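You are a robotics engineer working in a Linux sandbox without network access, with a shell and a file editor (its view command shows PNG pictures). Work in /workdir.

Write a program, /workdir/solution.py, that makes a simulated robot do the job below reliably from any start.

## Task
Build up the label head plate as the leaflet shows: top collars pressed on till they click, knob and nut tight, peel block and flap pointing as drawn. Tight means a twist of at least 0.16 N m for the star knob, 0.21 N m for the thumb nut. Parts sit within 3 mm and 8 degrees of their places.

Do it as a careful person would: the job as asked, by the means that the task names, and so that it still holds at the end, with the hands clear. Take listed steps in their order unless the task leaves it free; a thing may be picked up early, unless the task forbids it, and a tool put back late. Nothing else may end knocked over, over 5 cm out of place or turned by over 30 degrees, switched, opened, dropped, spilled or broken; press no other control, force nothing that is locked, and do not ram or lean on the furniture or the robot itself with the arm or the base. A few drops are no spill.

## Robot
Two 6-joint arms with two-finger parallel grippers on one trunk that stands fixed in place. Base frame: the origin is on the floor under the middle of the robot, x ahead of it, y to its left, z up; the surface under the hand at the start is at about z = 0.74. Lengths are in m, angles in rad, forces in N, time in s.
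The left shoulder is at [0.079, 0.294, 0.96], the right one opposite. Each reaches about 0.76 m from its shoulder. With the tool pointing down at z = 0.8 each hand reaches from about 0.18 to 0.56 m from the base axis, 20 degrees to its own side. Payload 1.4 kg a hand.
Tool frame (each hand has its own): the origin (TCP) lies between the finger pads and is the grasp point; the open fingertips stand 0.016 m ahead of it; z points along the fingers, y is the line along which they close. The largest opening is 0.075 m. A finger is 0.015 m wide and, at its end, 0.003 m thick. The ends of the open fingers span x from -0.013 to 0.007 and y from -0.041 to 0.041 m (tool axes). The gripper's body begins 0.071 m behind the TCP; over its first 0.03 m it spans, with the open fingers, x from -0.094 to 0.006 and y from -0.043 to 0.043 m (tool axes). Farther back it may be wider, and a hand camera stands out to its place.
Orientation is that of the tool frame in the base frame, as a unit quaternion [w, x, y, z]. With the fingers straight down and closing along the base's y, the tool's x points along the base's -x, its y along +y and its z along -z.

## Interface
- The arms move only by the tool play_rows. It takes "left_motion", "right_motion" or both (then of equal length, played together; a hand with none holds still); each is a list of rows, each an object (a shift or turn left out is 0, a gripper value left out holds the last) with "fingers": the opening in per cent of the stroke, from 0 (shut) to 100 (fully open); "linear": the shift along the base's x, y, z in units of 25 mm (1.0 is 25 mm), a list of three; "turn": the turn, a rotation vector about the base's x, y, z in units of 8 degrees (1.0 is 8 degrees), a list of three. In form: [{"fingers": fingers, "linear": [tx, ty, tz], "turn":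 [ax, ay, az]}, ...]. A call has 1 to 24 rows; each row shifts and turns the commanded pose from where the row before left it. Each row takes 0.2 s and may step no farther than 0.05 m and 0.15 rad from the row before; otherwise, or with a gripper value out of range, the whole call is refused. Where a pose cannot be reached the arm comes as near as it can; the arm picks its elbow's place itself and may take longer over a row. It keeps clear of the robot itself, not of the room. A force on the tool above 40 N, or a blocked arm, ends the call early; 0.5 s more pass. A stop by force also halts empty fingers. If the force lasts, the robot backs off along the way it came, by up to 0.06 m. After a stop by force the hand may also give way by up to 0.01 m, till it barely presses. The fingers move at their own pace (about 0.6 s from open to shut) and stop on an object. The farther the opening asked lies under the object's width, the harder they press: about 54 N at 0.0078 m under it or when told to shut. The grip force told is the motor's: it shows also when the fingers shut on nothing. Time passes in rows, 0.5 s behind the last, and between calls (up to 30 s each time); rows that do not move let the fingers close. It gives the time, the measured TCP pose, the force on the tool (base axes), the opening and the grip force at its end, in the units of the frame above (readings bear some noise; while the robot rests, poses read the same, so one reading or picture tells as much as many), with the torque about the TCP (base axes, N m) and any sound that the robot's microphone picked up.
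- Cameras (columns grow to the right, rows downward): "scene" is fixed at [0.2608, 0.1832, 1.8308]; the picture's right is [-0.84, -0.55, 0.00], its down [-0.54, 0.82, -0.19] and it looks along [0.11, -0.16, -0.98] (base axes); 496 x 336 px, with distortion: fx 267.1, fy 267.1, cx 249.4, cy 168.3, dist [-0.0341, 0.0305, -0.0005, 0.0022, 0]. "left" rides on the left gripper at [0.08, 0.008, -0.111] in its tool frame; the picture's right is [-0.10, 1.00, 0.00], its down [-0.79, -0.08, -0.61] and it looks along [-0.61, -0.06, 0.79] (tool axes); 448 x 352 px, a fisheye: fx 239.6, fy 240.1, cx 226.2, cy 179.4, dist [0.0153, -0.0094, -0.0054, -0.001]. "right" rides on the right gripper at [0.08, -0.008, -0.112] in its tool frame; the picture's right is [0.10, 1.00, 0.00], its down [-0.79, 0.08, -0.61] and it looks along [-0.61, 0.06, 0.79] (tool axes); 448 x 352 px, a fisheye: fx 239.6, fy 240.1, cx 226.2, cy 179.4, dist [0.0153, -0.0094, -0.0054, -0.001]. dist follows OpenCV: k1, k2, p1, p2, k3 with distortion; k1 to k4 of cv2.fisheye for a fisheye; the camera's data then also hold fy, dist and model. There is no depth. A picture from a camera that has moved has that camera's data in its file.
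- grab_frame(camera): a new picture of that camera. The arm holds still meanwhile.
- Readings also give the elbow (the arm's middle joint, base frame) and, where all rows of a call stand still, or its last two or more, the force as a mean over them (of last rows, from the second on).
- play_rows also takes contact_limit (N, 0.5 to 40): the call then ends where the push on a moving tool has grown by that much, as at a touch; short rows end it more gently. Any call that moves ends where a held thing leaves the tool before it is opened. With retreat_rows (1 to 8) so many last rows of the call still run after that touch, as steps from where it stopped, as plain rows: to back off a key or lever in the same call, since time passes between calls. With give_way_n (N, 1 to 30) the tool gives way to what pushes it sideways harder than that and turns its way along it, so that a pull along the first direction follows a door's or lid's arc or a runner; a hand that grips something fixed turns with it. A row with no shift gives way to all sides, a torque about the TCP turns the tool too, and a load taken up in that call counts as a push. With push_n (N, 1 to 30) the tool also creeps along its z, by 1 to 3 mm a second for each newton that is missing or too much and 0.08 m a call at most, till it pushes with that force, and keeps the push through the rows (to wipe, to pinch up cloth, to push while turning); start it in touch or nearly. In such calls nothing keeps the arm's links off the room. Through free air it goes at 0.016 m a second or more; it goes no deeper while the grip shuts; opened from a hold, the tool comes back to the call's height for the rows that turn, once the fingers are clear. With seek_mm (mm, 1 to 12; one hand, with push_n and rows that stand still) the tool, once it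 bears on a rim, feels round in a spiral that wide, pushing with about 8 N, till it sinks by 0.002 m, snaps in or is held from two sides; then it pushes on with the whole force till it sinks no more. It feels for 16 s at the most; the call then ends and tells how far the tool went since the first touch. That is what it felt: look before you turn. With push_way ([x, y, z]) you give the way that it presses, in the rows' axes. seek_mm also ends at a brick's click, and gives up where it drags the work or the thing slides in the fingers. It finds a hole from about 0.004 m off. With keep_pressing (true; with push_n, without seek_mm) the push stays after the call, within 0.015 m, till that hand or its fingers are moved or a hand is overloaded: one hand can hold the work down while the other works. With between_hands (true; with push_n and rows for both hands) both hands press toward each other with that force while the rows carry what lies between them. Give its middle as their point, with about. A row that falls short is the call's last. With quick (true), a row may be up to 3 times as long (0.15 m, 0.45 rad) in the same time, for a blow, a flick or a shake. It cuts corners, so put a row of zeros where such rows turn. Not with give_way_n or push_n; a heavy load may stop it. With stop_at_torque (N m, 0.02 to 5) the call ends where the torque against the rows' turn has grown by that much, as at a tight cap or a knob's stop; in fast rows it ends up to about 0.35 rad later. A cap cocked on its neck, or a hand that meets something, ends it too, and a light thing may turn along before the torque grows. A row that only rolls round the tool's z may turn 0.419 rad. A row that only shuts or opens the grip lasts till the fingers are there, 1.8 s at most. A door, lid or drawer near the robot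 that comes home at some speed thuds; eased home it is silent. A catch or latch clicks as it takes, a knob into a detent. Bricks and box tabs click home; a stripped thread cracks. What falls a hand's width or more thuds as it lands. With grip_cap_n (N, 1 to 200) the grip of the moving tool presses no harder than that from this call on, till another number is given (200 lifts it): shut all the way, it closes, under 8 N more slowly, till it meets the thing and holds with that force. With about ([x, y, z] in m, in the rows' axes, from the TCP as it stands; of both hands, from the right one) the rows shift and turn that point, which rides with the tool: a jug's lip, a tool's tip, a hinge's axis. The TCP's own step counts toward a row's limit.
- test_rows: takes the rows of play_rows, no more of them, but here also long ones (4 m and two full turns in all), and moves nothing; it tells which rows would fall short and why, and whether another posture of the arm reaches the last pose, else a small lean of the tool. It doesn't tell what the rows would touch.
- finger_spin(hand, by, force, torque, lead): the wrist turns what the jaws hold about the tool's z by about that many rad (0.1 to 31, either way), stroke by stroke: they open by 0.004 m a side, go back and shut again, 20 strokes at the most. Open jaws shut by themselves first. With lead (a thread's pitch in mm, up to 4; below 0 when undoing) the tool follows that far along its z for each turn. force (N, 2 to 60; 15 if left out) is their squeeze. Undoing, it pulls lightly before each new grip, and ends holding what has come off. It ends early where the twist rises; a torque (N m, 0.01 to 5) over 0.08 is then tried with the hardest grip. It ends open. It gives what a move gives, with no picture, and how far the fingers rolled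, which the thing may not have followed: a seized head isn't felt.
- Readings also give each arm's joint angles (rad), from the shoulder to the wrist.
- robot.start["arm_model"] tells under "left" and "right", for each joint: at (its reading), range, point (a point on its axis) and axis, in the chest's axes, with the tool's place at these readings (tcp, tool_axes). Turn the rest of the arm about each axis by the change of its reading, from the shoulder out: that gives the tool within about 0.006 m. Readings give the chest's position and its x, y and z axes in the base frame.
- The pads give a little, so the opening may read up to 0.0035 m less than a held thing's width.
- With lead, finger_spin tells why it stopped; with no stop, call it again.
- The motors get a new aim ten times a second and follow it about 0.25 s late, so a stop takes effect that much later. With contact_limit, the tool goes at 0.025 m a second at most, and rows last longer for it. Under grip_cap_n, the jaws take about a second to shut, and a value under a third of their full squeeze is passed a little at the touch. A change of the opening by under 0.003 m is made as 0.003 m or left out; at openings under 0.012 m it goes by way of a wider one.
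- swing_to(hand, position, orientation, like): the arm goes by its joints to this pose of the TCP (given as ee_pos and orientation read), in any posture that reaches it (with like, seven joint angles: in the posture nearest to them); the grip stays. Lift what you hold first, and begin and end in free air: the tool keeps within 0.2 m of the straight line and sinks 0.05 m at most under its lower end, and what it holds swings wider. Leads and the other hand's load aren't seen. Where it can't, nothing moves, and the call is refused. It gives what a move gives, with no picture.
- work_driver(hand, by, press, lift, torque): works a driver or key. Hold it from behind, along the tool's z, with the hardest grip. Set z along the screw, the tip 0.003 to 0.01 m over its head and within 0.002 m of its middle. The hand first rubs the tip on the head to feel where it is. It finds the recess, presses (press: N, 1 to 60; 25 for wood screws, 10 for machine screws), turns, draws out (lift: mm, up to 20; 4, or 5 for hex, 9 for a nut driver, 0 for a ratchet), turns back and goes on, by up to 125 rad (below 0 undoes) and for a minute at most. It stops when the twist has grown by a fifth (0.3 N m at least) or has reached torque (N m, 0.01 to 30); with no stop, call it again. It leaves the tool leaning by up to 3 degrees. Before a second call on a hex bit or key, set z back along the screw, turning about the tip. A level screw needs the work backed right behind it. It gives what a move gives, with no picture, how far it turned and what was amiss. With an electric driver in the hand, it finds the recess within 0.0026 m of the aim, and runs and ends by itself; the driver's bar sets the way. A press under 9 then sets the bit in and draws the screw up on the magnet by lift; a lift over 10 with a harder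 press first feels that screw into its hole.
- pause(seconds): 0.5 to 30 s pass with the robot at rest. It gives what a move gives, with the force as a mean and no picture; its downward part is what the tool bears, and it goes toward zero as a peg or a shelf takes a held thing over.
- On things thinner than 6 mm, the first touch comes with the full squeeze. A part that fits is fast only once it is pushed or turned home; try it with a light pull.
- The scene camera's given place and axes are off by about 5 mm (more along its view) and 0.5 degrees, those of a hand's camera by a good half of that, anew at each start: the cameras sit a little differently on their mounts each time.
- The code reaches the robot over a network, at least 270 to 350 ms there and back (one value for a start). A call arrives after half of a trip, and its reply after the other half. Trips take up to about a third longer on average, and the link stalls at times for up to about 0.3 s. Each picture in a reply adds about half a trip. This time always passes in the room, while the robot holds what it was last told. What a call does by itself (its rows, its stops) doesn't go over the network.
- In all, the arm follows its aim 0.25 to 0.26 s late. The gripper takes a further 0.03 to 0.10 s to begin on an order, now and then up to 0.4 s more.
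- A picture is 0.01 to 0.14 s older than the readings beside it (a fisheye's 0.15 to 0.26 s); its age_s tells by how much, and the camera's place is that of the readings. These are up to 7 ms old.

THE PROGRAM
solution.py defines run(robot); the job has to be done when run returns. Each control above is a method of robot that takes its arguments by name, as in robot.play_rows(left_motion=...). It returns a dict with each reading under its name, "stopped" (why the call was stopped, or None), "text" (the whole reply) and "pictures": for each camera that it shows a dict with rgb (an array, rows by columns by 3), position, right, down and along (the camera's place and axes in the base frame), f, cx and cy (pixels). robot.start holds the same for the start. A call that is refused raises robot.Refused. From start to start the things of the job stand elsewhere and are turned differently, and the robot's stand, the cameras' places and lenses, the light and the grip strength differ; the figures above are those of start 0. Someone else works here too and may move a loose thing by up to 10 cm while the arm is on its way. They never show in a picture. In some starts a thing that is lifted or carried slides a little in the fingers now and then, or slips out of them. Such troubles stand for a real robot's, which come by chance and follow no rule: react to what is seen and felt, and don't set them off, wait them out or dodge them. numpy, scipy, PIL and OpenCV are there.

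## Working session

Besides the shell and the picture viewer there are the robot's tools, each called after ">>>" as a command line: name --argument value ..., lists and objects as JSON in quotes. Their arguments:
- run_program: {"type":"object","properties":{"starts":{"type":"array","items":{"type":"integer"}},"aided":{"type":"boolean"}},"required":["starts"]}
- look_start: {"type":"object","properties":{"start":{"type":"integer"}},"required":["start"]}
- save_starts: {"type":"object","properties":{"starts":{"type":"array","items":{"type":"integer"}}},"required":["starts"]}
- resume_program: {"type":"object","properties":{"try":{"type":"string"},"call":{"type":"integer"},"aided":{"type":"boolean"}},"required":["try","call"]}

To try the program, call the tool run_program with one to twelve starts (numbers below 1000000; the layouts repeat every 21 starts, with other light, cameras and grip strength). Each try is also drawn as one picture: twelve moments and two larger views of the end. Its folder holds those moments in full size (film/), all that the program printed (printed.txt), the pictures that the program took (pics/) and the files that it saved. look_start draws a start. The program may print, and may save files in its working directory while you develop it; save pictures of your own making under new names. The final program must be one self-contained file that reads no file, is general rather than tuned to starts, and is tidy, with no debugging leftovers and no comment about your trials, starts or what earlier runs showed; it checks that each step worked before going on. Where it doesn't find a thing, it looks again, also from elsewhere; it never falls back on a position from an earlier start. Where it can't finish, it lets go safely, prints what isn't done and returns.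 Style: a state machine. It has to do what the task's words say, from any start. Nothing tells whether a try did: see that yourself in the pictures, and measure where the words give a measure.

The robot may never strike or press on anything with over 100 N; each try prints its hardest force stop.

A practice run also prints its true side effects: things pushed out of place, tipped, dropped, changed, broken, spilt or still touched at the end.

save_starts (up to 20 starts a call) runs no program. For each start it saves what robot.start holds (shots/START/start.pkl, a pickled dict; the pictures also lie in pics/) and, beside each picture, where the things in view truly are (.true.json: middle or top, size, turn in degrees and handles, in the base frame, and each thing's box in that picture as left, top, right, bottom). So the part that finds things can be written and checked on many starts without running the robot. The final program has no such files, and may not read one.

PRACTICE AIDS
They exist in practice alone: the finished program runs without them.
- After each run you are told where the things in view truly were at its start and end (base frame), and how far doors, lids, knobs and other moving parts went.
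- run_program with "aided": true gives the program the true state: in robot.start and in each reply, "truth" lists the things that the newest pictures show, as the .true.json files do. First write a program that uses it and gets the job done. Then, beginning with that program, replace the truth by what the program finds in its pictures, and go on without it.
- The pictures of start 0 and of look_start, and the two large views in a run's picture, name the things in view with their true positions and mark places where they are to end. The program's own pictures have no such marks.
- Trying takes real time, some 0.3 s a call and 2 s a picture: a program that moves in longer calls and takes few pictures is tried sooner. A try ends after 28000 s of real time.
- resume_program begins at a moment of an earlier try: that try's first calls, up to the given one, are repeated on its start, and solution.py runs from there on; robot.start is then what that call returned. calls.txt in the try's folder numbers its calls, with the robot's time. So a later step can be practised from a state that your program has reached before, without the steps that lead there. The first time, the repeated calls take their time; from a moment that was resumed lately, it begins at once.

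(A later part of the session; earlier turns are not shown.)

```bash
cd /workdir; cat src/40_vision.py
```

```text
# ----------------------------------------------------------------------------------------------
# Vision: fitting a shape's edges to a hand camera's picture
# ----------------------------------------------------------------------------------------------

FIT_FLOOR = np.diag(np.square(spread(0.15, 0.3, 0.05, 0.05)))
SIZE_DOUBT = 0.07
PLATE_CONTRAST = np.array([-0.6, 1.35, -0.4])


def camera_pose(picture):
    axes = np.column_stack([picture["right"], picture["down"], picture["along"]])
    return Pose(Rotation.from_matrix(axes).as_matrix(), picture["position"])


def is_table(colours):
    return colours @ [-1.0, 2.0, -1.0] > 0.09 * (colours.sum(axis=-1) + 20)


class View:
    """One fisheye picture. Points are given in the camera's frame."""

    def __init__(self, arm, picture):
        self.arm = arm
        self.image = np.asarray(picture["rgb"], np.float32)
        self.focal = np.array([picture["f"], picture["fy"]])
        self.centre = np.array([picture["cx"], picture["cy"]])
        self.warp = np.r_[1.0, picture["dist"]][::-1]
        self.joints, self.gap = arm.joints, arm.gap
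        colours = cv2.blur(self.image, (5, 5))[::4, ::4].reshape(-1, 3)
        self.table_colour = np.median(colours[is_table(colours)] if is_table(colours).any() else colours, axis=0)

    @property
    def camera(self):
        """Where the picture was taken, by all that is known now."""
        return self.arm.pose_at(self.joints) @ self.arm.mount.value

    def project(self, points):
        off_axis = np.maximum(np.hypot(points[..., 0], points[..., 1]), 1e-9)
        angle = np.minimum(np.arctan2(off_axis, points[..., 2]), 1.3)
        scale = angle * np.polyval(self.warp, angle ** 2) / off_axis
        return points[..., :2] * scale[..., None] * self.focal + self.centre

    def sample(self, pixels):
        grid = pixels.astype(np.float32).reshape(len(pixels), -1, 2)
        colours = cv2.remap(self.image, grid, None, cv2.INTER_LINEAR, borderMode=cv2.BORDER_REPLICATE)
        return colours.reshape(*pixels.shape[:-1], 3)

    def colour_miss(self, colours, shape):
        """How unlike the shape's colour the colours are; up to 1 counts as alike."""
        red, green, blue = np.moveaxis(np.log((colours + 5) / (self.table_colour + 5)), -1, 0)
        seen = np.stack([(red + green + blue) / 3, (red - blue) / 2, (2 * green - red - blue) / 4], axis=-1)
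        leeway = [0.6, 0.1 + 0.3 * abs(shape.colour[1]), 0.08]
        return np.linalg.norm((seen - shape.colour) / leeway, axis=-1)

    def framed(self, pixels, border=4):
        size = np.array(self.image.shape[1::-1])
        inside = ((pixels > border) & (pixels < size - 1 - border)).all(axis=-1)
        return inside & (np.linalg.norm((pixels - self.centre) / self.focal, axis=-1) < 1.0)

    def shows(self, points, things=(), margin=1.5 * MM):
        """Whether each point is in the picture, with neither the hand nor the things before it."""
        shown = self.framed(self.project(points))
        solids = hand_solids(self.arm.mount.value.inverse(), self.gap)
        to_camera = self.camera.inverse()
        solids += [(solid, pose) for thing in things for pose in [to_camera @ thing.pose]
                   for solid in thing.shape.solids]
        for solid, pose in solids:
            shown &= ~solid.hides(pose.local(np.zeros(3)), pose.local(points), margin)
        return shown

    def find_edges(self, pixels, normals, soft, reach, contrast):
        """How far along its normal the likeliest edge lies from each pixel, and how strong it is.

        A soft edge may show as a step or as a line."""
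        steps = np.arange(-reach - 3, reach + 3.1, 0.5)
        sideways = normals[:, None, None, ::-1] * [1, -1] * np.array([-1.0, 0.0, 1.0])[:, None]
        lines = pixels[:, None, None] + normals[:, None, None] * steps[:, None, None] + sideways
        colours = self.sample(lines).mean(axis=2)
        change = 2 * gaussian_filter1d(colours, 1.5, axis=1, order=1)
        strength = np.linalg.norm(change, axis=2) / math.sqrt(3) if contrast is None else change @ contrast
        if soft.any():
            slope, curve = (gaussian_filter1d(colours[soft], 2.0, axis=1, order=k, truncate=6) for k in (1, 2))
            strength[soft] = 2 * np.sqrt((slope ** 2 + (1.6 * curve) ** 2).mean(axis=2))
        before, middle, after = strength[:, 5:-7], strength[:, 6:-6], strength[:, 7:-5]
        peaks = np.where((middle >= before) & (middle > after), np.maximum(middle, 0), 0)
        best = np.arange(len(pixels)), (np.sqrt(peaks) / (1 + (steps[6:-6] / reach) ** 2)).argmax(axis=1)
        bend = np.minimum(before[best] - 2 * middle[best] + after[best], -1e-6)
        return steps[6:-6][best[1]] + np.clip(0.25 * (before[best] - after[best]) / bend, -0.5, 0.5), peaks[best]


class Fit:
    """The pose of a shape in the camera's frame that suits both the picture and a prior guess."""

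    def __init__(self, view, shape, guess, covariance, reaches, others=(), may_lean=False):
        self.view, self.shape, self.pose = view, shape, guess
        self.turns = np.eye(3) if may_lean or shape is PLATE else np.outer(*[view.camera.R[2]] * 2)
        self.information, self.slope = np.zeros((6, 6)), np.zeros(6)
        self.count, self.share, self.quality, self.surprise = 0, 0.0, 0.0, 0.0
        for reach in reaches:
            if not self._match(reach, others):
                self.quality = 0.0
                return
            for _ in range(3):
                self._weigh(0.12 * reach + 0.05)
                away = guess.twist_to(self.pose)
                goal = covariance @ np.linalg.solve(np.eye(6) + self.information @ covariance,
                                                    self.information @ away - self.slope)
                self.pose = guess.nudged(goal)
        misses = self._weigh(0.4)
        away = guess.twist_to(self.pose)
        self.surprise = math.sqrt(away @ np.linalg.solve(covariance + self.doubt, away))
        self.quality = np.mean(self.strong * (np.abs(misses) < 0.8))

    def _match(self, reach, others):
        points, outward, tangents, soft = self.shape.edges(self.pose.local(np.zeros(3)))
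        shown = self.view.shows(self.pose.apply(points), others)
        self.count, self.share = shown.sum(), shown.mean()
        if self.count < 12:
            return False
        self.points = points[shown]
        pixels, beside, ahead = (self.view.project(self.pose.apply(self.points + offset * 0.1 * MM))
                                 for offset in (0, outward[shown], tangents[shown]))
        self.normals = unit(ahead - pixels)[:, ::-1] * [1, -1]
        self.normals *= np.sign(((beside - pixels) * self.normals).sum(axis=1))[:, None]
        contrast = PLATE_CONTRAST if self.shape is PLATE else None
        offsets, strength = self.view.find_edges(pixels, self.normals, soft[shown], reach, contrast)
        self.edges = pixels + self.normals * offsets[:, None]
        self.strong = (strength > 2.0) & self.view.framed(self.edges)
        self.trust = self.strong * strength / (strength + 4.0) * np.where(soft[shown], 0.4, 1.0)
        return True

    def _weigh(self, scale):
        points = self.pose.apply(self.points)
        misses, *moved = (((self.view.project(points + shift) - self.edges) * self.normals).sum(axis=1)
                          for shift in (0, *np.eye(3) * 1e-5))
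        gradient = (np.column_stack(moved) - misses[:, None]) / 1e-5
        rows = np.c_[gradient, np.cross(points - self.pose.p, gradient) @ self.turns]
        weights = self.trust / (scale ** 2 + misses ** 2)
        self.information, self.slope = rows.T @ (rows * weights[:, None]), rows.T @ (misses * weights)
        return misses

    @property
    def doubt(self):
        """The error that more edge points would not lessen, most of it in the distance told by size."""
        depth = np.r_[self.pose.p * np.linalg.norm(self.pose.p), np.zeros(3)] * SIZE_DOUBT
        return FIT_FLOOR + np.outer(depth, depth) * (self.shape is not PLATE)

    @property
    def colour_miss(self):
        inner = self.pose.apply(0.75 * self.points + 0.25 * self.shape.middle)
        return self.view.colour_miss(np.median(self.view.sample(self.view.project(inner)), axis=0), self.shape)

    @property
    def good(self):
        if self.shape is PLATE:
            return self.quality > 0.8
        return self.quality > 0.5 and self.colour_miss < 1

    def fuse_into(self, thing):
        arm = self.view.arm
        damping = np.linalg.inv(np.eye(6) + self.information @ self.doubt)
        thing.belief.fuse(lambda: arm.camera.inverse() @ thing.pose, thing.inputs | arm.camera_inputs,
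                          self.pose, damping @ self.information, damping @ self.slope)


def fit_near(view, shape, guess, covariance, others=(), may_lean=False):
    """Fits a shape near a pose in the camera's frame, searching as widely as that pose is unsure."""
    shift, turn = (math.sqrt(np.trace(block)) for block in (covariance[:3, :3], covariance[3:, 3:]))
    blur = (shift + turn * shape.radius / 2) / np.linalg.norm(guess.p) * view.focal[0]
    reaches = [reach for reach in (30, 20, 12, 7, 4) if reach < 2.5 * blur] + [2.5, 2]
    return Fit(view, shape, guess, covariance, reaches, others, may_lean)


def in_camera_axes(view, sigma):
    axes = np.kron(np.eye(2), view.camera.R.T)
    return axes @ np.diag(np.square(sigma)) @ axes.T


def fit_thing(view, thing, others=(), slack=np.zeros(6)):
    """Fits a thing where it is believed to be, or as far from there as the slack allows."""
    def relative():
        return view.arm.camera.inverse() @ thing.pose

    covariance = thing.belief.uncertainty(relative, thing.inputs | view.arm.camera_inputs)
    return fit_near(view, thing.shape, relative(), covariance + in_camera_axes(view, slack), others, slack[3] > 0)


class Overhead:
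    """A picture's edges, redrawn on a level plane and sorted by their direction."""

    DIRECTIONS = 16

    def __init__(self, view, height, pitch, half, contrast=None):
        self.view, self.camera, self.height, self.pitch = view, view.camera, height, pitch
        self.size = 2 * round(half / pitch)
        self.corner = self.camera.p[:2] - half
        cells = np.moveaxis(np.mgrid[:self.size, :self.size], 0, -1)
        points = self.camera.local(self.points(cells.reshape(-1, 2)))
        self.image = cv2.GaussianBlur(view.sample(view.project(points).reshape(cells.shape)), (0, 0), 0.8)
        self.shown = view.shows(points, margin=3 * MM).reshape(self.size, self.size)
        slopes = np.stack(np.gradient(self.image, axis=(0, 1)), axis=-1) * 100 / view.table_colour.mean()
        self.edges = []
        for angle in np.arange(self.DIRECTIONS) * 2 * math.pi / self.DIRECTIONS:
            along, across = (slopes @ direction(angle + turn)[:2] for turn in (0, math.pi / 2))
            if contrast is None:
                strength = (np.linalg.norm(along, axis=-1) - np.linalg.norm(across, axis=-1)) / math.sqrt(3)
            else:
                strength = along @ contrast - np.abs(across @ contrast)
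            strength = np.maximum(cv2.dilate(strength.astype(np.float32), np.ones((3, 3))), 0) ** 2
            self.edges.append(np.where(self.shown, strength / (strength + 6), 0.2).astype(np.float32))

    def points(self, cells):
        return at_height(self.corner + cells * self.pitch, self.height)

    def match(self, shape, pose, reach):
        """How well the shape's edges agree with the picture when it is shifted by up to `reach` cells."""
        eye = self.camera.p
        points, outward, tangents, _ = shape.edges(pose.local(eye))
        chosen = np.linspace(0, len(points) - 1, min(len(points), 48)).astype(int)
        rays = [pose.apply(points[chosen] + offset * MM) - eye for offset in (0, outward[chosen], tangents[chosen])]
        cells, beside, ahead = (((eye + ray * (self.height - eye[2]) / ray[:, 2:])[:, :2] - self.corner) / self.pitch
                                for ray in rays)
        normals = (ahead - cells)[:, ::-1] * [1, -1]
        normals *= np.sign(((beside - cells) * normals).sum(axis=1))[:, None]
        kinds = np.round(np.arctan2(normals[:, 1], normals[:, 0]) / (2 * math.pi) * self.DIRECTIONS).astype(int)
        cells = np.round(cells).astype(int) - reach
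        side = 2 * reach + 1
        if cells.min() < 0 or cells.max() + side > self.size:
            return np.zeros((side, side))
        return sum(self.edges[kind][i:i + side, j:j + side] for kind, (i, j) in zip(kinds, cells)) / len(cells)

    def tiles(self, shape, side, centre, radius):
        """The middles of those squares around the centre in which the shape's colour shows."""
        alike = ((self.view.colour_miss(self.image, shape) < 1) & self.shown).astype(np.float32)
        share = cv2.blur(alike, (round(side / self.pitch),) * 2, borderType=cv2.BORDER_CONSTANT)
        grid = np.mgrid[-8:9, -8:9].reshape(2, -1).T * side
        middles = centre[:2] + grid[np.linalg.norm(grid, axis=1) < radius]
        cells = np.clip((middles - self.corner) / self.pitch, 0, self.size - 1).astype(int)
        return middles[share[cells[:, 0], cells[:, 1]] > 0.01]

    def guesses(self, shape, floor, middles, side, count):
        """The likeliest poses of an upright shape in the squares with these middles, with their scores."""
        period = math.pi if shape is PLATE else shape.period
        yaws = np.linspace(0, period, max(1, round(period / max(4 * self.pitch / shape.radius, 6 * DEG))), False)
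        reach, found = math.ceil(side / 2 / self.pitch), []
        for middle in at_height(middles, floor):
            for yaw in yaws:
                pose = Pose.level(middle - rotation(UP * yaw) @ shape.middle * [1, 1, 0], yaw)
                scores = self.match(shape, pose, reach)
                shift = (np.array(np.unravel_index(scores.argmax(), scores.shape)) - reach) * self.pitch
                found.append((scores.max(), pose.shifted(np.r_[shift, 0])))
        best = []
        for score, pose in sorted(found, key=lambda item: -item[0]):
            if len(best) < count and all(np.linalg.norm(pose.p - other.p) > 6 * self.pitch for _, other in best):
                best.append((score, pose))
        return best


def digit_contrast(view, pose):
    """The contrast of the faintest post number that a plate at this pose would show."""
    patch = np.mgrid[-3:4, -3:4].reshape(2, -1).T * 2.0
    patches = [pose.apply(at_height((patch + digit) * MM, 0)) for digit in DIGITS]
    greys = [view.sample(view.project(points)).mean(axis=1) for points in patches if view.shows(points).all()]
    if len(greys) < 2:
        return 0.0
    return min(np.percentile(grey, 88) - np.percentile(grey, 10) for grey in greys) / view.table_colour.mean()


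def sight_plate(view, others=(), expected_yaw=None):
    """Finds the plate anywhere in a picture. Its numbers tell its ends apart, unless its yaw is expected."""
    overhead = Overhead(view, PLATE_TOP, 4 * MM, 0.6, PLATE_CONTRAST)
    camera, half_turn = view.camera, Pose.level(np.zeros(3), math.pi)
    covariance = in_camera_axes(view, spread(8, 2, 0.5, 3) if view.arm.calibrated else spread(8, 10, 3, 3))
    for _, guess in overhead.guesses(PLATE, PLATE_TOP, camera.p[None], 0.5, 3):
        fit = fit_near(view, PLATE, camera.inverse() @ guess, covariance, others)
        if fit.quality < 0.88 or fit.share < 0.55:
            continue
        ways = [fit.pose, fit.pose @ half_turn]
        if expected_yaw is None:
            right = [digit_contrast(view, way) > 0.3 for way in ways]
        else:
            right = [abs(wrap((camera @ way).yaw - expected_yaw)) < 60 * DEG for way in ways]
        if sum(right) == 1:
            return fit_near(view, PLATE, ways[right.index(True)], covariance / 9, others)
    return None


def sight_parts(view, floor_at, centre, radius):
    """Fits of the upright parts around the centre; where several shapes suit one place, the best wins."""
    overhead, camera, rated = Overhead(view, TRAY_FLOOR + 10 * MM, 1.25 * MM, 0.36), view.camera, []
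    covariance = in_camera_axes(view, spread(2, 1.5, 0, 5))
    for shape in GRIPS:
        middles = overhead.tiles(shape, 0.06, centre, radius)
        for score, guess in overhead.guesses(shape, TRAY_FLOOR, middles, 0.06, 8):
            guess = guess.raised(floor_at(view, shape, guess) - TRAY_FLOOR)
            if score > 0.55:
                fit = fit_near(view, shape, camera.inverse() @ guess, covariance)
                if fit.good and fit.share > 0.7 and fit.quality + score > 1.35:
                    rated.append((fit.quality + 0.5 * score - 0.3 * fit.colour_miss, fit))
    fits = []
    for _, fit in sorted(rated, key=lambda item: -item[0]):
        if not any(overlap(fit.shape, camera @ fit.pose, other.shape, camera @ other.pose) for other in fits):
            fits.append(fit)
    return fits


def overlap(shape, pose, other_shape, other_pose):
    """Whether two shapes, seen from above, claim the same place."""
    outline, other = pose.apply(shape.surface)[:, :2], other_pose.apply(other_shape.surface)[:, :2]
    hulls = [cv2.convexHull((points / MM).astype(np.float32)) for points in (outline, other)]
    return cv2.intersectConvexConvex(*hulls)[0] > 0.35 * min(map(cv2.contourArea, hulls))
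```

```bash
cd /workdir; cat src/50_arm.py src/60_bench.py
```

```text
# ----------------------------------------------------------------------------------------------
# Arms: true poses in, rows out
# ----------------------------------------------------------------------------------------------

STROKE = 0.075
ROW_SHIFT, ROW_TURN = 0.025, 8 * DEG
SETTLING_ROWS = 5
TRUNK_FRONT = 0.165
TRAVEL_HEIGHT = TABLE + 0.13
JOINT_STIFFNESS = np.array([80.0, 80.0, 80.0, 10.0, 10.0, 10.0])
JOINT_OFFSET = np.array([0.6, 0.8, 0.8, 3.0, 3.0, 3.0]) * DEG
JOINT_PLAY = np.array([0.13, 0.1, 0.12, 0.22, 0.16, 0.16]) * DEG


def eased(course, step=0.028):
    """Poses along course(0..1), one for each row, that start and end gently."""
    samples = [course(share) for share in np.linspace(0, 1, 9)]
    twists = np.array([a.twist_to(b) for a, b in zip(samples, samples[1:])])
    rows = 8 * max(np.linalg.norm(twists[:, :3], axis=1).max() / step,
                   np.linalg.norm(twists[:, 3:], axis=1).max() / 0.085)
    shares = np.linspace(0, 1, math.ceil(rows + min(1.0, 5 * rows) + 1e-6) + 1)[1:]
    return [course(share) for share in shares ** 2 * (3 - 2 * shares)]


def line(start, goal, step=0.028):
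    twist = start.twist_to(goal)
    return eased(lambda share: start.nudged(twist * share), step)


class Arm:
    def __init__(self, robot, side, belief):
        self.robot, self.side, self.belief = robot, side, belief
        start = robot.start
        chest = Pose(np.array(start["chest axes"]).T, start["chest position"])
        self.chain = Chain(start["arm_model"][side], chest)
        self.stand = belief.new(Pose.level(np.zeros(3)), spread(14, 6, 0.3, 0))
        self.offsets = belief.new(np.zeros(6), JOINT_OFFSET)
        self.play = belief.new(np.zeros(6), JOINT_PLAY)
        self.joints = self.chain.zero
        self.inward = -np.sign(self.chain.base[1])
        self.calibrated = self.parked = False
        self.sounds = []
        self._read(start)
        self.aim = self.reading
        self.nominal_mount = self.reading.inverse() @ camera_pose(start["pictures"][side])
        self.mount = belief.new(self.nominal_mount, spread(3, 3, 0.3, 0.3))
        self.inputs = {self.stand, self.offsets, self.play}
        self.camera_inputs = self.inputs | {self.mount}

    def _read(self, reply):
        w, x, y, z = reply[self.side + "_orientation"]
        self._take_reading(Pose(Rotation.from_quat([x, y, z, w]).as_matrix(), reply[self.side + "_ee_pos"]))
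        self.gap = reply[self.side + "_finger_gap"]
        self.moment = np.array(reply[self.side + "_moment"])
        self.sounds.append(reply.get("heard", ""))
        return reply

    def _take_reading(self, reading):
        joints, _ = self.chain.solve(reading)
        kept = np.exp(-np.maximum(np.abs(joints - self.joints) / DEG - 0.15, 0.0) / 3)
        self.play.value = self.play.value * kept
        self.belief.fade(self.play, kept, JOINT_PLAY)
        self.reading, self.joints = reading, joints

    @property
    def pose(self):
        """Where the tool truly is."""
        return self.pose_at(self.joints)

    @property
    def camera(self):
        return self.pose @ self.mount.value

    @property
    def base(self):
        return self.stand.value.apply(self.chain.base) * [1, 1, 0]

    def azimuth(self, point):
        return bearing(point - self.base)

    def radius(self, points):
        return np.linalg.norm((points - self.base)[..., :2], axis=-1)

    def pose_at(self, joints):
        return self.stand.value @ self.chain.forward(joints + self.offsets.value + self.play.value)

    def joints_for(self, pose):
        return self.chain.solve(self.stand.value.inverse() @ pose)[0] - self.offsets.value - self.play.value

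    def reaches(self, pose, spare=10 * MM):
        joints, stretch = self.chain.solve(self.stand.value.inverse() @ pose)
        joints -= self.offsets.value
        if stretch < spare or self.chain.room(joints) < 3 * DEG:
            return False
        reading = self.chain.forward(joints)
        return (self.chain.solve(reading)[1] > spare and reading.apply(PALM.corners)[:, 0].min() > TRUNK_FRONT
                and reading.apply(HAND_CAMERA.corners)[:, 0].min() > TRUNK_FRONT - 40 * MM)

    def straining(self, pose, force):
        """The pose to aim at so that the soft joints, held at `pose`, push with this force."""
        joints = self.joints_for(pose)
        tool, points, axes = self.chain.frames(joints + self.offsets.value)
        torques = (np.cross(tool.p - points, force) * axes).sum(axis=1)
        return self.pose_at(joints + torques / JOINT_STIFFNESS)

    def look(self):
        """A picture taken after the arm has come to rest."""
        for _ in range(4):
            before = self.reading
            picture = self.robot.grab_frame(camera=self.side)["pictures"][self.side]
            self._take_reading(camera_pose(picture) @ self.nominal_mount.inverse())
            if np.linalg.norm(self.reading.p - before.p) < 0.45 * MM:
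                break
        return View(self, picture)

    def call(self, control, **arguments):
        reply = self._read(getattr(self.robot, control)(**arguments))
        self.aim = self.reading
        return reply

    def play_twists(self, twists, gap=None, **options):
        rows = [{"linear": (twist[:3] / ROW_SHIFT).tolist(), "turn": (twist[3:] / ROW_TURN).tolist()}
                for twist in twists]
        if gap is not None:
            rows[0]["fingers"] = float(np.clip(100 * gap / STROKE, 0, 100))
        for first in range(0, len(rows), 24):
            reply = self.call("play_rows", **{self.side + "_motion": rows[first:first + 24]}, **options)
            if reply["stopped"]:
                break
        return reply

    def follow(self, poses, gap=None, heed=0.6, **options):
        """One row to each of the true poses. The next move makes up for the share `heed` of the miss."""
        aims = [self.aim] + [self.chain.forward(self.joints_for(pose)) for pose in poses]
        reply = self.play_twists([a.twist_to(b) for a, b in zip(aims, aims[1:])], gap, **options)
        if not reply["stopped"]:
            self.aim = aims[-1].nudged(aims[-1].twist_to(self.reading) * heed)
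        return reply

    @property
    def target(self):
        """The true pose from which the next rows start."""
        return self.pose_at(self.chain.solve(self.aim)[0])

    def arc(self, start, goal):
        """A way by the joints that never sinks under the straight one."""
        first, last = self.joints_for(start), self.joints_for(goal)

        def course(share):
            pose = self.pose_at(first + (last - first) * share)
            return pose.raised(max(0.0, start.p[2] + (goal.p[2] - start.p[2]) * share - pose.p[2]))

        return eased(course)

    def slide(self, goal, step=0.028, gap=None, **options):
        return self.follow(line(self.target, goal, step) + [goal] * SETTLING_ROWS, gap, **options)

    def travel(self, goal, gap=None, height=TRAVEL_HEIGHT):
        """Straight up to the given height of the tool, across, and down to the goal."""
        start = self.target
        lifted, above = (pose.raised(max(0.0, height - pose.p[2])) for pose in (start, goal))
        self.parked = False
        way = line(start, lifted) + self.arc(lifted, above) + line(above, goal)
        return self.follow(way + [goal] * SETTLING_ROWS, gap)

    def park(self):
        if not self.parked:
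            heading = -self.inward * 65 * DEG
            self.travel(Pose.tool(self.base + 0.28 * direction(heading) + UP * (TABLE + 0.21), heading))
            self.parked = True

    def set_gap(self, gap, **options):
        return self.follow([self.target] * 2, gap, heed=0.0, **options)


# ----------------------------------------------------------------------------------------------
# The bench: where everything is
# ----------------------------------------------------------------------------------------------

SWEET_RAY = np.array([0.0, -0.305, 0.952])
PLATE_SLACK = spread(8, 0, 0, 3)


class TableMap:
    """Where bare table has been seen."""

    PITCH, CORNER, CELLS = 5 * MM, np.array([0.05, -0.85]), (160, 340)

    def __init__(self):
        self.bare = np.zeros(self.CELLS, bool)
        cells = np.moveaxis(np.indices(self.CELLS), 0, -1).reshape(-1, 2)
        self.points = at_height(self.CORNER + cells * self.PITCH, TABLE)

    def add(self, view):
        near = np.flatnonzero(np.linalg.norm((self.points - view.camera.p)[:, :2], axis=1) < 0.33)
        points = view.camera.local(self.points[near])
        self.bare.flat[near] |= view.shows(points, margin=4 * MM) & is_table(view.sample(view.project(points)))

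    def under(self, plate):
        return (np.abs(plate.local(self.points)[:, :2]) < PLATE.corners.max(axis=0)[:2]).all(axis=1).reshape(self.CELLS)

    def clearances(self, plate):
        """Each cell's distance from the table's edge and from what stands there, but for the plate."""
        self.bare |= self.under(plate)
        taken = cv2.morphologyEx(np.uint8(~self.bare), cv2.MORPH_OPEN, np.ones((5, 5), np.uint8))
        return cv2.distanceTransform(1 - taken, cv2.DIST_L2, 5) * self.PITCH

    def depths(self):
        """Each cell's distance from bare table: a tray's rim is where this is small."""
        return cv2.distanceTransform(np.uint8(~self.bare), cv2.DIST_L2, 5) * self.PITCH

    def read(self, grid, points):
        cells = np.clip(np.round((points[..., :2] - self.CORNER) / self.PITCH), 0, np.subtract(self.CELLS, 1))
        return grid[cells[..., 0].astype(int), cells[..., 1].astype(int)]


class Bench:
    def __init__(self, robot):
        self.belief = Belief()
        self.arms = [Arm(robot, side, self.belief) for side in ("right", "left")]
        self.plate = Thing(PLATE, self.belief)
        self.parts = [Thing(step.shape, self.belief) for step in LEAFLET]
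        self.map = TableMap()

    def loose(self, shape=None):
        return [part for part in self.parts if part.found and not part.parent and shape in (None, part.shape)]

    def others(self, thing):
        """The things that may hide this one or be in the way near it."""
        return [other for other in (self.plate, *self.parts) if other.found and other is not thing
                and (PLATE in (thing.shape, other.shape) or np.linalg.norm(other.pose.p - thing.pose.p) < 0.16)]

    def use(self, arm):
        """Gives the arm the room to itself."""
        for other in self.arms:
            if other is not arm:
                other.park()

    def viewpoint(self, arm, point, distance=0.3, roll=0.0):
        """A pose from which the camera sees the point well above the fingers, or as nearly so as it can."""
        heading, ray = arm.azimuth(point), arm.mount.value.R @ SWEET_RAY
        for short in np.arange(0.0, 0.3, 0.03):
            aim = point + direction(heading) * short * np.sign(0.42 - arm.radius(point))
            for tilt in (0, 10, -10, 20, 30):
                tool = Pose.tool(np.zeros(3), heading + roll, tilt * DEG)
                tool = tool.shifted(aim - tool.apply(arm.mount.value.p + ray * distance))
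                tool = tool.raised(max(0.0, TRAVEL_HEIGHT - tool.p[2]))
                if arm.reaches(tool):
                    return tool
        return None

    def look_at(self, arm, point, distance=0.3, roll=0.0, things=()):
        """Takes a picture of the point, if there is a viewpoint, and learns from the plate in it."""
        pose = self.viewpoint(arm, point, distance, roll)
        if pose is None:
            return None
        self.use(arm)
        arm.travel(pose, None if any(part.parent is arm for part in self.parts) else STROKE)
        return self.observe(arm, *things)

    def observe(self, arm, *things):
        """Takes a picture and follows the plate and the given things in it."""
        view = arm.look()
        view.seen = {self.plate: self.follow_plate(view)}
        view.seen.update({thing: self.follow_part(view, thing) for thing in things})
        return view

    def follow_plate(self, view):
        """Whether the plate was seen; None if too little of it should show to tell."""
        plate, arm, others = self.plate, view.arm, self.others(self.plate)
        if plate.found and arm.calibrated:
            fit = fit_thing(view, plate, others)
            if fit.good and fit.surprise < 5:
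                fit.fuse_into(plate)
                return True
            if fit.count < 35:
                return None
            fit = fit_thing(view, plate, others, PLATE_SLACK)
            if fit.good:
                plate.loosen(PLATE_SLACK)
                fit.fuse_into(plate)
                return True
        fit = sight_plate(view, [], plate.pose.yaw if plate.found else None)
        if not fit:
            return False
        if arm.calibrated or not plate.found:
            seen = view.camera @ fit.pose
            plate.put(Pose.level([*seen.p[:2], PLATE_TOP], seen.yaw), spread(50, 0.5, 0.1, 20))
        fit.fuse_into(plate)
        arm.calibrated = True
        return True

    def follow_part(self, view, part):
        """Whether the part was seen where it is believed to be; None if too little of it should show."""
        fit = fit_thing(view, part, self.others(part))
        if fit.share < 0.4 or fit.count < 12:
            return None
        if not fit.good or fit.surprise > 4:
            held = isinstance(part.parent, Arm)
            slack = spread(3, 5, 6, 6) if held else spread(3, 0.5, 0, 6 if part.shape.period else 0)
            wider = fit_thing(view, part, self.others(part), slack)
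            if not wider.good:
                return False
            if held:
                axes = np.kron(np.eye(2), part.parent.pose.R.T)
                slack = np.sqrt(axes ** 2 @ slack ** 2) * [1, 0.1, 1, 0.1, 1, 1]
            part.loosen(slack)
            fit = wider
        fit.fuse_into(part)
        return True

    def floor_at(self, view, shape, pose):
        """The height of what a part at this place stands on."""
        middle = pose.apply(shape.middle)
        if self.plate.found and PLATE.prisms[0].distance(self.plate.pose.local(middle) * [1, 1, 0] - UP * MM) < 0:
            return PLATE_TOP
        around = view.camera.local(pose.apply(at_height(1.4 * shape.surface[::3] - 0.4 * shape.middle, 0)))
        return TABLE if is_table(view.sample(view.project(around))).mean() > 0.4 else TRAY_FLOOR

    def take_stock(self, view, centre, radius):
        """Learns which loose parts stand around the centre, and forgets those that are gone."""
        self.map.add(view)
        camera = view.camera
        fits = [fit for fit in sight_parts(view, self.floor_at, centre, radius)
                if min(arm.radius((camera @ fit.pose).p) for arm in self.arms) < 0.68
                and not any(overlap(fit.shape, camera @ fit.pose, part.shape, part.pose)
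                            for part in self.parts if part.found and part.parent)]
        for part in self.loose():
            if any(overlap(fit.shape, camera @ fit.pose, part.shape, part.pose) for fit in fits):
                part.found = False
            elif np.linalg.norm((part.pose.p - centre)[:2]) < radius:
                fit = fit_thing(view, part, self.others(part), spread(2, 1, 0, 3))
                part.found = fit.share < 0.7 or fit.good
        for fit in fits:
            seen = camera @ fit.pose
            spare = [part for part in self.parts if part.shape is fit.shape and not part.found]
            if spare:
                floor = self.floor_at(view, fit.shape, seen)
                spare[0].put(Pose.level([*seen.p[:2], floor], seen.yaw),
                             spread(10, 0.4, 0.1, 10 if fit.shape.period else 0))
                if view.joints is view.arm.joints:
                    fit.fuse_into(spare[0])
                else:
                    spare[0].constrain(spare[0].pose, spread(3, 1, 1, 3))

    def obstacles(self, point, without=None):
        """Points on the things that rise above this point nearby."""
        things = [thing for thing in (self.plate, *self.parts)
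                  if thing.found and thing is not without and not isinstance(thing.parent, Arm)]
        points = np.vstack([thing.pose.apply(thing.shape.surface) for thing in things])
        return points[(np.linalg.norm((points - point)[:, :2], axis=1) < 0.17) & (points[:, 2] > point[2] + 2 * MM)]
```

```bash
cd /workdir; cat src/70_plan.py; cat dev/x_common.py; cat dev/harness.py
```

```text
# ----------------------------------------------------------------------------------------------
# Planning: grasps, placings, and where to pull the plate
# ----------------------------------------------------------------------------------------------

PICK_ROOM, RELEASE_ROOM = 22 * MM, 12 * MM
APPROACH = 55 * MM
TILTS = np.array([0, 8, 16, 22, 28, 33, 38]) * DEG
EASY_REACH = 0.44
HANDLES = [*POSTS, PIN]
GYRATION = 0.1


def crowding(tool, gap, obstacles):
    """The cost of the hand's nearness to other things; infinite if it would touch them."""
    solids = hand_solids(tool, gap) + [(HAND_CAMERA, tool)]
    room = min(solid.distance(pose.local(obstacles)).min(initial=1.0) for solid, pose in solids)
    room = min(room, tool.apply(HAND_CAMERA.corners)[:, 2].min() - PLATE_TOP)
    return math.inf if room < 2 * MM else max(0.0, 2 - room / (5 * MM))


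def awkwardness(arm, tool):
    swing = wrap(bearing(tool.R[:, 1]) - math.pi / 2 - arm.azimuth(tool.p))
    return (swing / (60 * DEG)) ** 2 + math.acos(min(1.0, -tool.R[2, 2])) / (15 * DEG)


class Grasp:
    """One way for an arm to take a part: the heading is relative to the part, if its shape asks for that."""

    def __init__(self, arm, part, heading, tilt):
        self.arm, self.part, self.heading, self.tilt = arm, part, heading, tilt
        self.grip = GRIPS[part.shape]
        self.opening = min(STROKE, self.grip.width + PICK_ROOM)

    def tool_at(self, pose):
        heading = self.heading + (0.0 if self.grip.headings is None else pose.yaw)
        return grip_at(pose.apply(self.grip.point), heading, self.tilt)

    @property
    def tool(self):
        return self.tool_at(self.part.pose)


def grasps(bench, part, pose):
    """The grasps that are in reach and clear with the part at this pose, with their costs, cheapest first."""
    grip, options = GRIPS[part.shape], []
    obstacles, depths = bench.obstacles(pose.p, part), bench.map.depths()
    for arm in bench.arms:
        headings = grip.headings
        if headings is None:
            headings = arm.azimuth(pose.p) + np.arange(-90, 91, 15) * DEG
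        options += [Grasp(arm, part, heading, tilt) for heading in headings for tilt in TILTS
                    if arm.calibrated and arm.radius(pose.p) < 0.7]
    rated = []
    for grasp in options:
        tool = grasp.tool_at(pose)
        if grasp.arm.reaches(tool, 4 * MM) and grasp.arm.reaches(tool.raised(APPROACH), 0.0):
            tips = tool.apply([PAD + [0, side * (grasp.opening / 2 + 2 * MM), 0] for side in (-1, 1)])
            on_rim = abs(pose.p[2] - TRAY_FLOOR) < 2 * MM and bench.map.read(depths, tips).min() < 12 * MM
            rated.append((awkwardness(grasp.arm, tool) + crowding(tool, grasp.opening, obstacles) + 2 * on_rim, grasp))
    return sorted((item for item in rated if item[0] < math.inf), key=lambda item: item[0])


def best_placing(bench, arm, part, hold, step):
    """The cost and the yaw of the best way to fit the part, held as `hold` in the tool's frame."""
    plate = bench.plate.pose
    obstacles = bench.obstacles(plate.apply(step.place + UP * step.seat), part)
    tools = [(plate @ step.on_plate(step.rest, yaw) @ hold.inverse(), yaw) for yaw in step.yaws]
    best = math.inf, None
    for cost, tool, yaw in sorted(((awkwardness(arm, tool), tool, yaw) for tool, yaw in tools), key=lambda item: item[0]):
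        if cost < best[0] and arm.reaches(tool) and arm.reaches(tool.raised(hover_height(step) - step.rest), 2 * MM):
            cost += crowding(tool, GRIPS[part.shape].width + RELEASE_ROOM, obstacles)
            best = min(best, (cost, yaw), key=lambda item: item[0])
    return best


def hover_height(step):
    return max(step.entries[0] + 20 * MM, 70 * MM)


def best_grasp(bench, part, pose, step, shunned=()):
    """The cost of the best grasp with which the part goes straight to its place, and that grasp."""
    best = math.inf, None
    for cost, grasp in grasps(bench, part, pose):
        cost += 1.5 * sum(abs(wrap(grasp.heading - heading, math.pi)) < 25 * DEG for heading in shunned)
        if cost < best[0] and grasp.arm.radius(bench.plate.pose.apply(step.place)) < 0.62:
            cost += best_placing(bench, grasp.arm, part, grasp.tool_at(pose).inverse() @ pose, step)[0]
            best = min(best, (cost, grasp), key=lambda item: item[0])
    return best


def resting_pose(bench, arm, part, step):
    """A pose on the bare table at which the arm can leave the held part for a better grasp."""
    points = bench.map.points.reshape(*TableMap.CELLS, 3)[::5, ::5].reshape(-1, 3)
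    room = np.minimum(bench.map.read(bench.map.clearances(bench.plate.pose), points),
                      PLATE.prisms[0].distance(at_height(bench.plate.pose.local(points), -MM)))
    for other in bench.loose():
        room = np.minimum(room, np.linalg.norm(points - other.pose.apply(other.shape.middle), axis=1) - other.shape.radius)
    goal = bench.plate.pose.apply(step.place)
    fitter = min(bench.arms, key=lambda each: each.radius(goal))
    points = points[(room > np.linalg.norm(part.shape.corners - part.shape.middle, axis=1).max() + 20 * MM)
                    & (points[:, 0] > 0.24) & (arm.radius(points) < 0.56) & (fitter.radius(points) < 0.56)]
    cost = np.abs(fitter.radius(points) - 0.36) + np.abs(arm.radius(points) - 0.4) + 0.2 * np.linalg.norm(points - goal, axis=1)
    hold, best = part.variable.value, (math.inf, None)
    for point in points[np.argsort(cost)][:60:3]:
        poses = [Pose.level(point - rotation(UP * yaw) @ part.shape.middle * [1, 1, 0], yaw)
                 for yaw in np.arange(0, 360, 30) * DEG]
        poses = [pose for pose in poses for tool in [pose @ hold.inverse()]
                 if arm.reaches(tool) and arm.reaches(tool.raised(APPROACH), 0.0)
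                 and crowding(tool, GRIPS[part.shape].width + RELEASE_ROOM, bench.obstacles(point)) < math.inf]
        poses.sort(key=lambda pose: awkwardness(arm, pose @ hold.inverse()))
        for pose in poses[:1 if GRIPS[part.shape].headings is None else None]:
            cost = best_grasp(bench, part, pose, step)[0] + awkwardness(arm, pose @ hold.inverse()) / 2
            best = min(best, (cost, pose), key=lambda item: item[0])
        if best[1]:
            break
    return best[1]


def placed(states, points):
    """Points of the plate's frame on the table, for plate states (x, y, yaw) of any batch shape."""
    turn = np.exp(1j * states[..., 2:])
    flat = states[..., :1] + 1j * states[..., 1:2] + turn * (points[:, 0] + 1j * points[:, 1])
    return np.stack([flat.real, flat.imag, np.zeros(flat.shape)], axis=-1)


def pulled(states, handle, shifts):
    """The plate's states after its handle is shifted a little; friction makes its middle trail behind."""
    before = placed(states, handle[None])[..., 0, :2]
    lever = before - states[..., :2]
    turn = (lever[..., 0] * shifts[..., 1] - lever[..., 1] * shifts[..., 0]) / (GYRATION ** 2 + handle @ handle)
    turned = np.concatenate([np.zeros(shifts.shape), (states[..., 2] + turn)[..., None]], axis=-1)
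    turned[..., :2] = before + shifts - placed(turned, handle[None])[..., 0, :2]
    return turned


def toil(bench, steps, states):
    """How hard the steps are with the plate in each of these states."""
    total = 0.0
    for step in steps:
        places = placed(states, (step.place + GRIPS[step.shape].point * (not step.any_yaw))[None])[..., 0, :]
        parts = bench.loose(step.shape)
        strict = step.twist or step.shape in (PEEL_BLOCK, FLAP)
        costs = []
        for arm in bench.arms:
            stretch = np.maximum(arm.radius(places) - EASY_REACH + 0.02 * bool(step.twist), 0.0)
            fetching = np.mean([np.clip(15 * (arm.radius(part.pose.p) - 0.53), 0, 2) for part in parts] or [0])
            costs.append(stretch * (100 if strict else 6) + np.maximum(stretch - 0.09, 0.0) * 100 + fetching)
        total = total + np.min(costs, axis=0) + 100 * np.maximum((0.29 if strict else 0.275) - places[..., 0], 0.0)
    return total


def best_pull(bench, steps):
    """The arm, handle and shift of a pull on the plate that is worth its while, or None."""
    plate = bench.plate.pose
    start = np.array([[*plate.p[:2], plate.yaw]])
    clearances = bench.map.clearances(plate)
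    for part in bench.loose():
        away = np.linalg.norm((bench.map.points - part.pose.p)[:, :2], axis=1) - part.shape.radius
        clearances = np.minimum(clearances, away.reshape(TableMap.CELLS))
    outline = PLATE.prisms[0].rim[::5]
    margin = min(20 * MM, bench.map.read(clearances, placed(start, outline)).min())

    def pulls(states):
        """All clear straight pulls from the states: origin, arm, handle, shift and the state they lead to."""
        ways = np.array([direction(angle)[:2] for angle in np.arange(0, 360, 15) * DEG]) * 0.015
        for side, arm in enumerate(bench.arms):
            for number, handle in enumerate(np.array(HANDLES) * MM):
                now, shifts = np.repeat(states, len(ways), axis=0), np.tile(ways, (len(states), 1))
                origins = np.repeat(np.arange(len(states)), len(ways))
                for count in range(1, 25):
                    grip = placed(now, handle[None])[:, 0]
                    now = pulled(now, handle, shifts)
                    room = bench.map.read(clearances, placed(now, outline)).min(axis=1)
                    clear = (room >= margin) & (arm.radius(grip) < 0.56) & (grip[:, 0] > 0.26)
                    now, shifts, origins = now[clear], shifts[clear], origins[clear]
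                    if count % 2 == 0:
                        yield np.c_[origins, np.full((len(now), 2), [side, number]), shifts * count, now]

    def effort(options):
        return 1 + 2 * np.linalg.norm(options[:, 3:5], axis=1)

    first = np.vstack([np.zeros((0, 8)), *pulls(start)])
    if not len(first):
        return None
    costs = effort(first) + toil(bench, steps, first[:, 5:])
    _, distinct = np.unique(np.round(first[:, 5:] / [0.04, 0.04, 0.3]), axis=0, return_index=True)
    second = np.vstack([np.zeros((0, 8)), *pulls(first[distinct, 5:])])
    origins = distinct[second[:, 0].astype(int)]
    np.minimum.at(costs, origins, effort(first[origins]) + 1 + effort(second) + toil(bench, steps, second[:, 5:]))
    if costs.min() > toil(bench, steps, start)[0] - 0.5:
        return None
    _, side, number, *shift = first[costs.argmin(), :5]
    return bench.arms[int(side)], np.array([*HANDLES[int(number)], 0]) * MM, np.array([*shift, 0.0])
PAD=np.array([0,0,10])*MM
def tpose(t):
    SH={'label head plate':PLATE,'flat collar':FLAT_COLLAR,'guide roller':GUIDE_ROLLER,'clip-on collar':CLIP_COLLAR,'drive roller':DRIVE_ROLLER,'clamp disc':CLAMP_DISC,'star knob':STAR_KNOB,'peel block':PEEL_BLOCK,'thumb nut':THUMB_NUT,'wipe-down flap':FLAP}
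    if t['name'] not in SH: return None,None
    sh=SH[t['name']]; y=t['yaw']*DEG; c=np.array(t['centre'],float); c[2]=PLATE_TOP if sh is PLATE else t['foot_top_z'][0]
    c-=direction(y)*{FLAP:.0193,PEEL_BLOCK:.0353}.get(sh,0)
    return sh,Pose.level(c,y)
U=np.array([1e3,1e3,1e3,57.3,57.3,57.3])
def grip_at(point,heading,tilt):
    t=Pose.tool(point,heading,tilt); return t.shifted(-t.R@PAD)
class X:
    def __init__(s,r):
        s.r=r; s.B=B=Belief(); s.arms={h:Arm(r,h,B) for h in('left','right')}; s.things=[]
        for t in r.start['truth']:
            sh,p=tpose(t)
            if sh: th=Thing(sh,B); th.put(p,spread(1,.5,.1,.5) if sh is PLATE else spread(1.5,1,.1,3)); s.things.append(th)
        s.plate=s.of(PLATE)[0]
    def of(s,sh): return [t for t in s.things if t.shape is sh]
    def near(s,th): return [o for o in s.things if o is not th and (th is s.plate or o is s.plate or np.linalg.norm(o.pose.p-th.pose.p)<.15)]
    def see(s,a,*things,say=False):
        v=a.look(); o=[]
        for th in (s.plate,*things):
            f=fit_thing(v,th,s.near(th)); ok=f.quality>(.8 if th is s.plate else .5)
            p0=th.pose
            if ok: f.fuse_into(th)
            o.append('%s n%d q%.2f%s'%(th.shape.name[:5],f.count,f.quality,'' if ok else '!'))
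        if say: print('   see',*o)
        return v
    def park(s,a):
        sg=1 if a.side=='left' else -1
        a.travel(Pose.tool(a.base+direction(sg*65*DEG)*0.28+UP*0.95,sg*65*DEG),0.92,gap=STROKE)
    def az(s,a,p): return bearing(p-a.base)
    def calibrate(s,a):
        c=s.plate.pose.p; az=s.az(a,c); r=min(np.linalg.norm((c-a.base)[:2])+.03,.47)
        for dr,daz,z,roll,tilt in[(-.03,0,.92,0,8),(-.08,0,.88,0,-10),(0,8,.88,55,5),(0,-8,.88,-55,5),(.03,0,.87,0,20)]:
            g=Pose.tool(a.base+direction(az+daz*DEG)*(r+dr)+UP*z,az+roll*DEG,tilt*DEG)
            if a.reaches(g): a.travel(g,.87); s.see(a,say=True)
    def tilt_for(s,a,pts,head=None):
        for t in range(0,50,5):
            if all(a.reaches(grip_at(p+UP*h,s.az(a,p) if head is None else head,t*DEG)) for p in pts for h in(0,.07)): return t*DEG
    def drag(s,a,post,shift):
        p=s.plate.pose.apply([post[0]*MM,post[1]*MM,.025]); tilt=s.tilt_for(a,[p]); h=s.az(a,p)
        a.travel(grip_at(p+UP*.06,h,tilt),.86,gap=.04); s.see(a,say=True)
        p=s.plate.pose.apply([post[0]*MM,post[1]*MM,.025]); g=grip_at(p,h,tilt)
        a.slide(g,.015); a.set_gap(0); print('grip',a.gap,'tilt',tilt/DEG)
        p0=s.plate.pose; s0=a.pose; goal=g.shifted(shift)
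        rep=a.slide(goal,.008); print('drag',rep['stopped'],a.force,'lag',a.pose.twist_to(goal)*U)
        a.play_twists([goal.twist_to(a.pose)/3]*3); print('relaxed',a.force,'moved',s0.twist_to(a.pose)*U)
        a.set_gap(.04); d=(a.pose.p-s0.p)*[1,1,0]; a.slide(a.pose.raised(.07),.015)
        a.look(); t=[t for t in s.r.log[-1][2]['truth'] if 'plate' in t['name']][0]
        s.plate.put(tpose(t)[1],spread(3,.5,.1,1)); s.see(a,say=True); print('plate',p0.p*1e3,p0.yaw/DEG,'->',s.plate.pose.p*1e3,s.plate.pose.yaw/DEG)
    def pick(s,a,th,hq,width,tilt,head=None,x=0):
        pt=lambda: th.pose.apply([x*MM,0,hq*MM]); h=s.az(a,pt()) if head is None else head
        a.travel(grip_at(pt()+UP*.07,h,tilt),.87,gap=min(STROKE,width*MM+.022)); th.loosen(spread(1,.5,0,1)); s.see(a,th,say=True)
        e=s.tru(th)
        if np.linalg.norm(e[:2])>8:
            print('MOVED',e); th.put(th.pose.shifted(-e[:3]*MM*[1,1,0]).nudged(np.r_[0,0,0,0,0,-e[5]*DEG]),spread(2,1,.1,3)); return s.pick(a,th,hq,width,tilt,head,x)
        a.slide(grip_at(pt()+UP*.025,h,tilt),.012); s.see(a,th,say=True)
        g=grip_at(pt(),h,tilt); a.slide(g,.01); e=a.pose.twist_to(g)*U
        if np.linalg.norm(e[:3])>1.2: a.slide(g)
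        print('at grasp',e,a.pose.twist_to(g)*U); s.see(a,th)
        a.set_gap(0); print('gap',a.gap*1e3)
        th.attach(a); v=th.variable.value; print('in hand',v.apply([x*MM,0,hq*MM])*1e3,np.array(v.R[:,2]))
        th.loosen(np.array([.5*MM,3*MM,.5*MM,1*DEG,.7*DEG,1*DEG]))
        c=v.apply([x*MM,0,hq*MM]); th.constrain(v.shifted([0,-c[1],0]),np.array([np.inf,.3*MM,np.inf,np.inf,np.inf,np.inf]))
        s.see(a,th,say=True); a.slide(a.pose.raised(.05),.015); s.see(a,th,say=True)
        v=th.variable.value; print('in hand',v.apply([x*MM,0,hq*MM])*1e3,np.array(v.R[:,2]))
        return tilt
    def tool_for(s,a,th,post,z,head=None,yaw=None,off=(0,0)):
        """tool pose which puts the held part upright over the post"""
        g=th.variable.value; p=s.plate.pose.apply([post[0]*MM,post[1]*MM,z*MM])+[off[0]*MM,off[1]*MM,0]
        T=Pose.level(p,0)@g.inverse()
        if yaw is None: yaw=(s.az(a,p) if head is None else head)+math.pi/2-bearing(T.R[:,1])
        return Pose.level(p,yaw)@g.inverse()
    def rel(s,a,th,post): 
        q=s.plate.pose.inverse()@th.pose; d=q.p-[post[0]*MM,post[1]*MM,0]
        return np.r_[s.plate.pose.R@d*1e3,q.lean/DEG,wrap(q.yaw)/DEG]
    def hover(s,a,th,post,top,first=True,**k):
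        if first: a.travel(s.tool_for(a,th,post,max(top+20,65),**k),.87); s.see(a,th,say=True)
        else: a.slide(s.tool_for(a,th,post,top+16,**k),.012,heed=.3)
        a.slide(s.tool_for(a,th,post,top+9,**k),.004); s.see(a,th)
        e=s.tru(th); print('  cheat',e); ray=unit(th.pose.p-a.camera.p); d=e[:3]@ray*MM; th.variable.value=th.variable.value.shifted(-a.pose.R.T@ray*d)
        a.slide(s.tool_for(a,th,post,top+5,**k),.002,heed=.5); s.see(a,th)
    def wobble(s,a,th,post,top,rad,rate,depth,n=5,spin=0,**k):
        g=s.tool_for(a,th,post,top,**k); zs=np.arange(3,-depth,-rate); ph=np.random.rand()*7
        P=[g.shifted(direction(ph+i*2*math.pi/n)*rad*MM*min(1,(len(zs)-1-i)/2)+UP*z*MM) for i,z in enumerate(zs)]
        return a.follow(P+[P[-1]]*2,heed=0)
    def let_go(s,a,th,width):
        a.set_gap(min(STROKE,width*MM+.012)); th.attach(s.plate); a.slide(a.pose.raised(.07),.015)
    def truth(s,a,name):
        a.look(); T=s.r.log[-1][2]['truth']; P=[tpose(t)[1] for t in T if 'plate' in t['name']][0]
        print('  truth',[(np.round(P.local(t['centre'])*1e3).tolist(),t['tilt'],round(wrap(t['yaw']*DEG-P.yaw)/DEG)) for t in T if name in t['name'] and np.abs(P.local(t['centre'])[:2]/[.15,.085]).max()<1],P.p*1e3,round(P.yaw/DEG))
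    def tru(s,th):
        T=[x[2]['truth'] for x in s.r.log if x[0]=='grab_frame'][-1]
        c=[(tpose(t)[1],t) for t in T if tpose(t)[0] is th.shape]
        if not c: return None
        p,t=min(c,key=lambda x:np.linalg.norm(x[0].p-th.pose.p)); p=p.shifted([0,0,t['centre'][2]-th.shape.height/2-p.p[2]])
        return np.r_[(th.pose.p-p.p)*1e3,th.pose.lean/DEG,t['tilt'],wrap(th.pose.yaw-p.yaw,th.shape.period or 1e-9)/DEG]
    def insert(s,a,th,post,top,seat,rad=1.2,spin=0,depth=8,tries=4,**k):
        s.hover(a,th,post,top,**k)
        for n in range(tries):
            if n: s.hover(a,th,post,top,first=False,**k)
            print(' hover',s.rel(a,th,post),'est-true',s.tru(th))
            zs=np.arange(3,-depth,-.6); ph=np.random.rand()*7; P=[]
            for i,z in enumerate(zs):
                f=min(1,(len(zs)-1-i)/2); kk=dict(k)
                if spin: kk['yaw']=k['yaw']+f*spin*DEG*math.sin(i*2*math.pi/7.3)
                P.append(s.tool_for(a,th,post,top+z,**kk).shifted(direction(ph+i*2*math.pi/5)*rad*MM*f))
            rep=a.follow(P+[P[-1]]*5,heed=0); e=s.rel(a,th,post); s.see(a,th)
            print(' wobbled',e,s.rel(a,th,post),'est-true',s.tru(th),a.force,rep['stopped'])
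            if e[2]<top-3.5: break
        else: return False
        if seat is not None:
            rep=a.slide(s.tool_for(a,th,post,seat-3,**k),.004,heed=0); e=s.rel(a,th,post); s.see(a,th)
            print(' seated',e,s.rel(a,th,post),'est-true',s.tru(th),a.force,rep['stopped'])
        return True
    def mom(s,a): 
        r=[x[2] for x in s.r.log if x[0]!='grab_frame'][-1]; m=np.array(r[a.side+'_moment']); F=np.array(r[a.side+'_ft_force']); w=a.reading.apply(a.chain.wrist_in_tool); return np.r_[m,(m+np.cross(a.reading.p-w,F))[2]]
    def extra(s,rep): return [l for l in rep['text'].split('\n') if not l.startswith(('left','right','chest','t:'))]
    def screw(s,a,th,post,hq,width,z0,pitch,name,n=20,lim=.1):
        ax=lambda z: s.plate.pose.apply([post[0]*MM,post[1]*MM,(z+hq)*MM]); az=s.az(a,ax(0)); z=z0
        head=lambda: az+wrap(bearing(a.pose.R[:,1])-math.pi/2-az)
        h=head()
        def course(h0,h1,z0,z1): return eased(lambda u: grip_at(ax(z0+(z1-z0)*u),h0+(h1-h0)*u,0))
        for k in range(n):
            h1=az-90*DEG; z1=z-(h-h1)/2/math.pi*pitch; P=course(h,h1,z-1,z1-1)
            rep=a.follow(P+[P[-1]]*2,heed=0,stop_at_torque=lim); hh=head()
            print('stroke',k,(rep['stopped'] or '')[:40],'%.0f'%((hh-az)/DEG),s.mom(a),a.force,a.pose.twist_to(P[-1])*U,s.extra(rep)[1:],'t',rep['t']); s.truth(a,name)
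            z-=(h-hh)/2/math.pi*pitch
            if rep['stopped']:
                s.torque_up(a,name,3,2,.3)
                if abs(s.mom(a)[2])>.2: return
                h=head()
                if h-h1>10*DEG: continue
            a.set_gap((width+14)*MM); h=az+90*DEG; P=course(h1,h,z,z); a.follow(P+[P[-1]]*2,heed=.3); a.set_gap(0)
    def torque_up(s,a,name,n,step,top):
        for k in range(n):
            g=a.target; rep=a.follow([g.nudged(np.r_[0,0,0,0,0,-step*DEG])]*3,heed=0)
            m=s.mom(a); print('  step',k,m,a.force,'gap %.1f'%(a.gap*1e3),'lag %.1f'%(a.pose.twist_to(a.target)[5]/DEG),'yaw %.1f'%(a.pose.yaw/DEG),s.extra(rep)); 
            if k%4==3: s.truth(a,name)
            if abs(m[2])>top: break


# ---- dev harness
import pickle
np.set_printoptions(precision=2, suppress=True, linewidth=170)
FITS = []
class Rec:
    def __init__(s, robot):
        s.r = robot; s.log = [('start', {}, robot.start)]; s.start = robot.start; s.Refused = robot.Refused; s.truth = robot.start.get('truth')
    def __getattr__(s, n):
        f = getattr(s.r, n)
        def g(**k):
            r = f(**k); s.log.append((n, k, r)); return r
        return g
    def save(s):
        pickle.dump(s.log, open('log.pkl', 'wb')); pickle.dump(FITS, open('fits.pkl', 'wb'))
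_fuse = Fit.fuse_into
def _logged(self, thing):
    px = self.view.project(self.pose.apply(self.points))
    FITS.append((len(self.view.arm.robot.log) - 1, self.shape.name, px, self.edges, self.strong, self.quality))
    _fuse(self, thing)
Fit.fuse_into = _logged
if 'run' in globals(): main = run
def run(robot):
    r = Rec(robot)
    try: main(r)
    finally: r.save()
```

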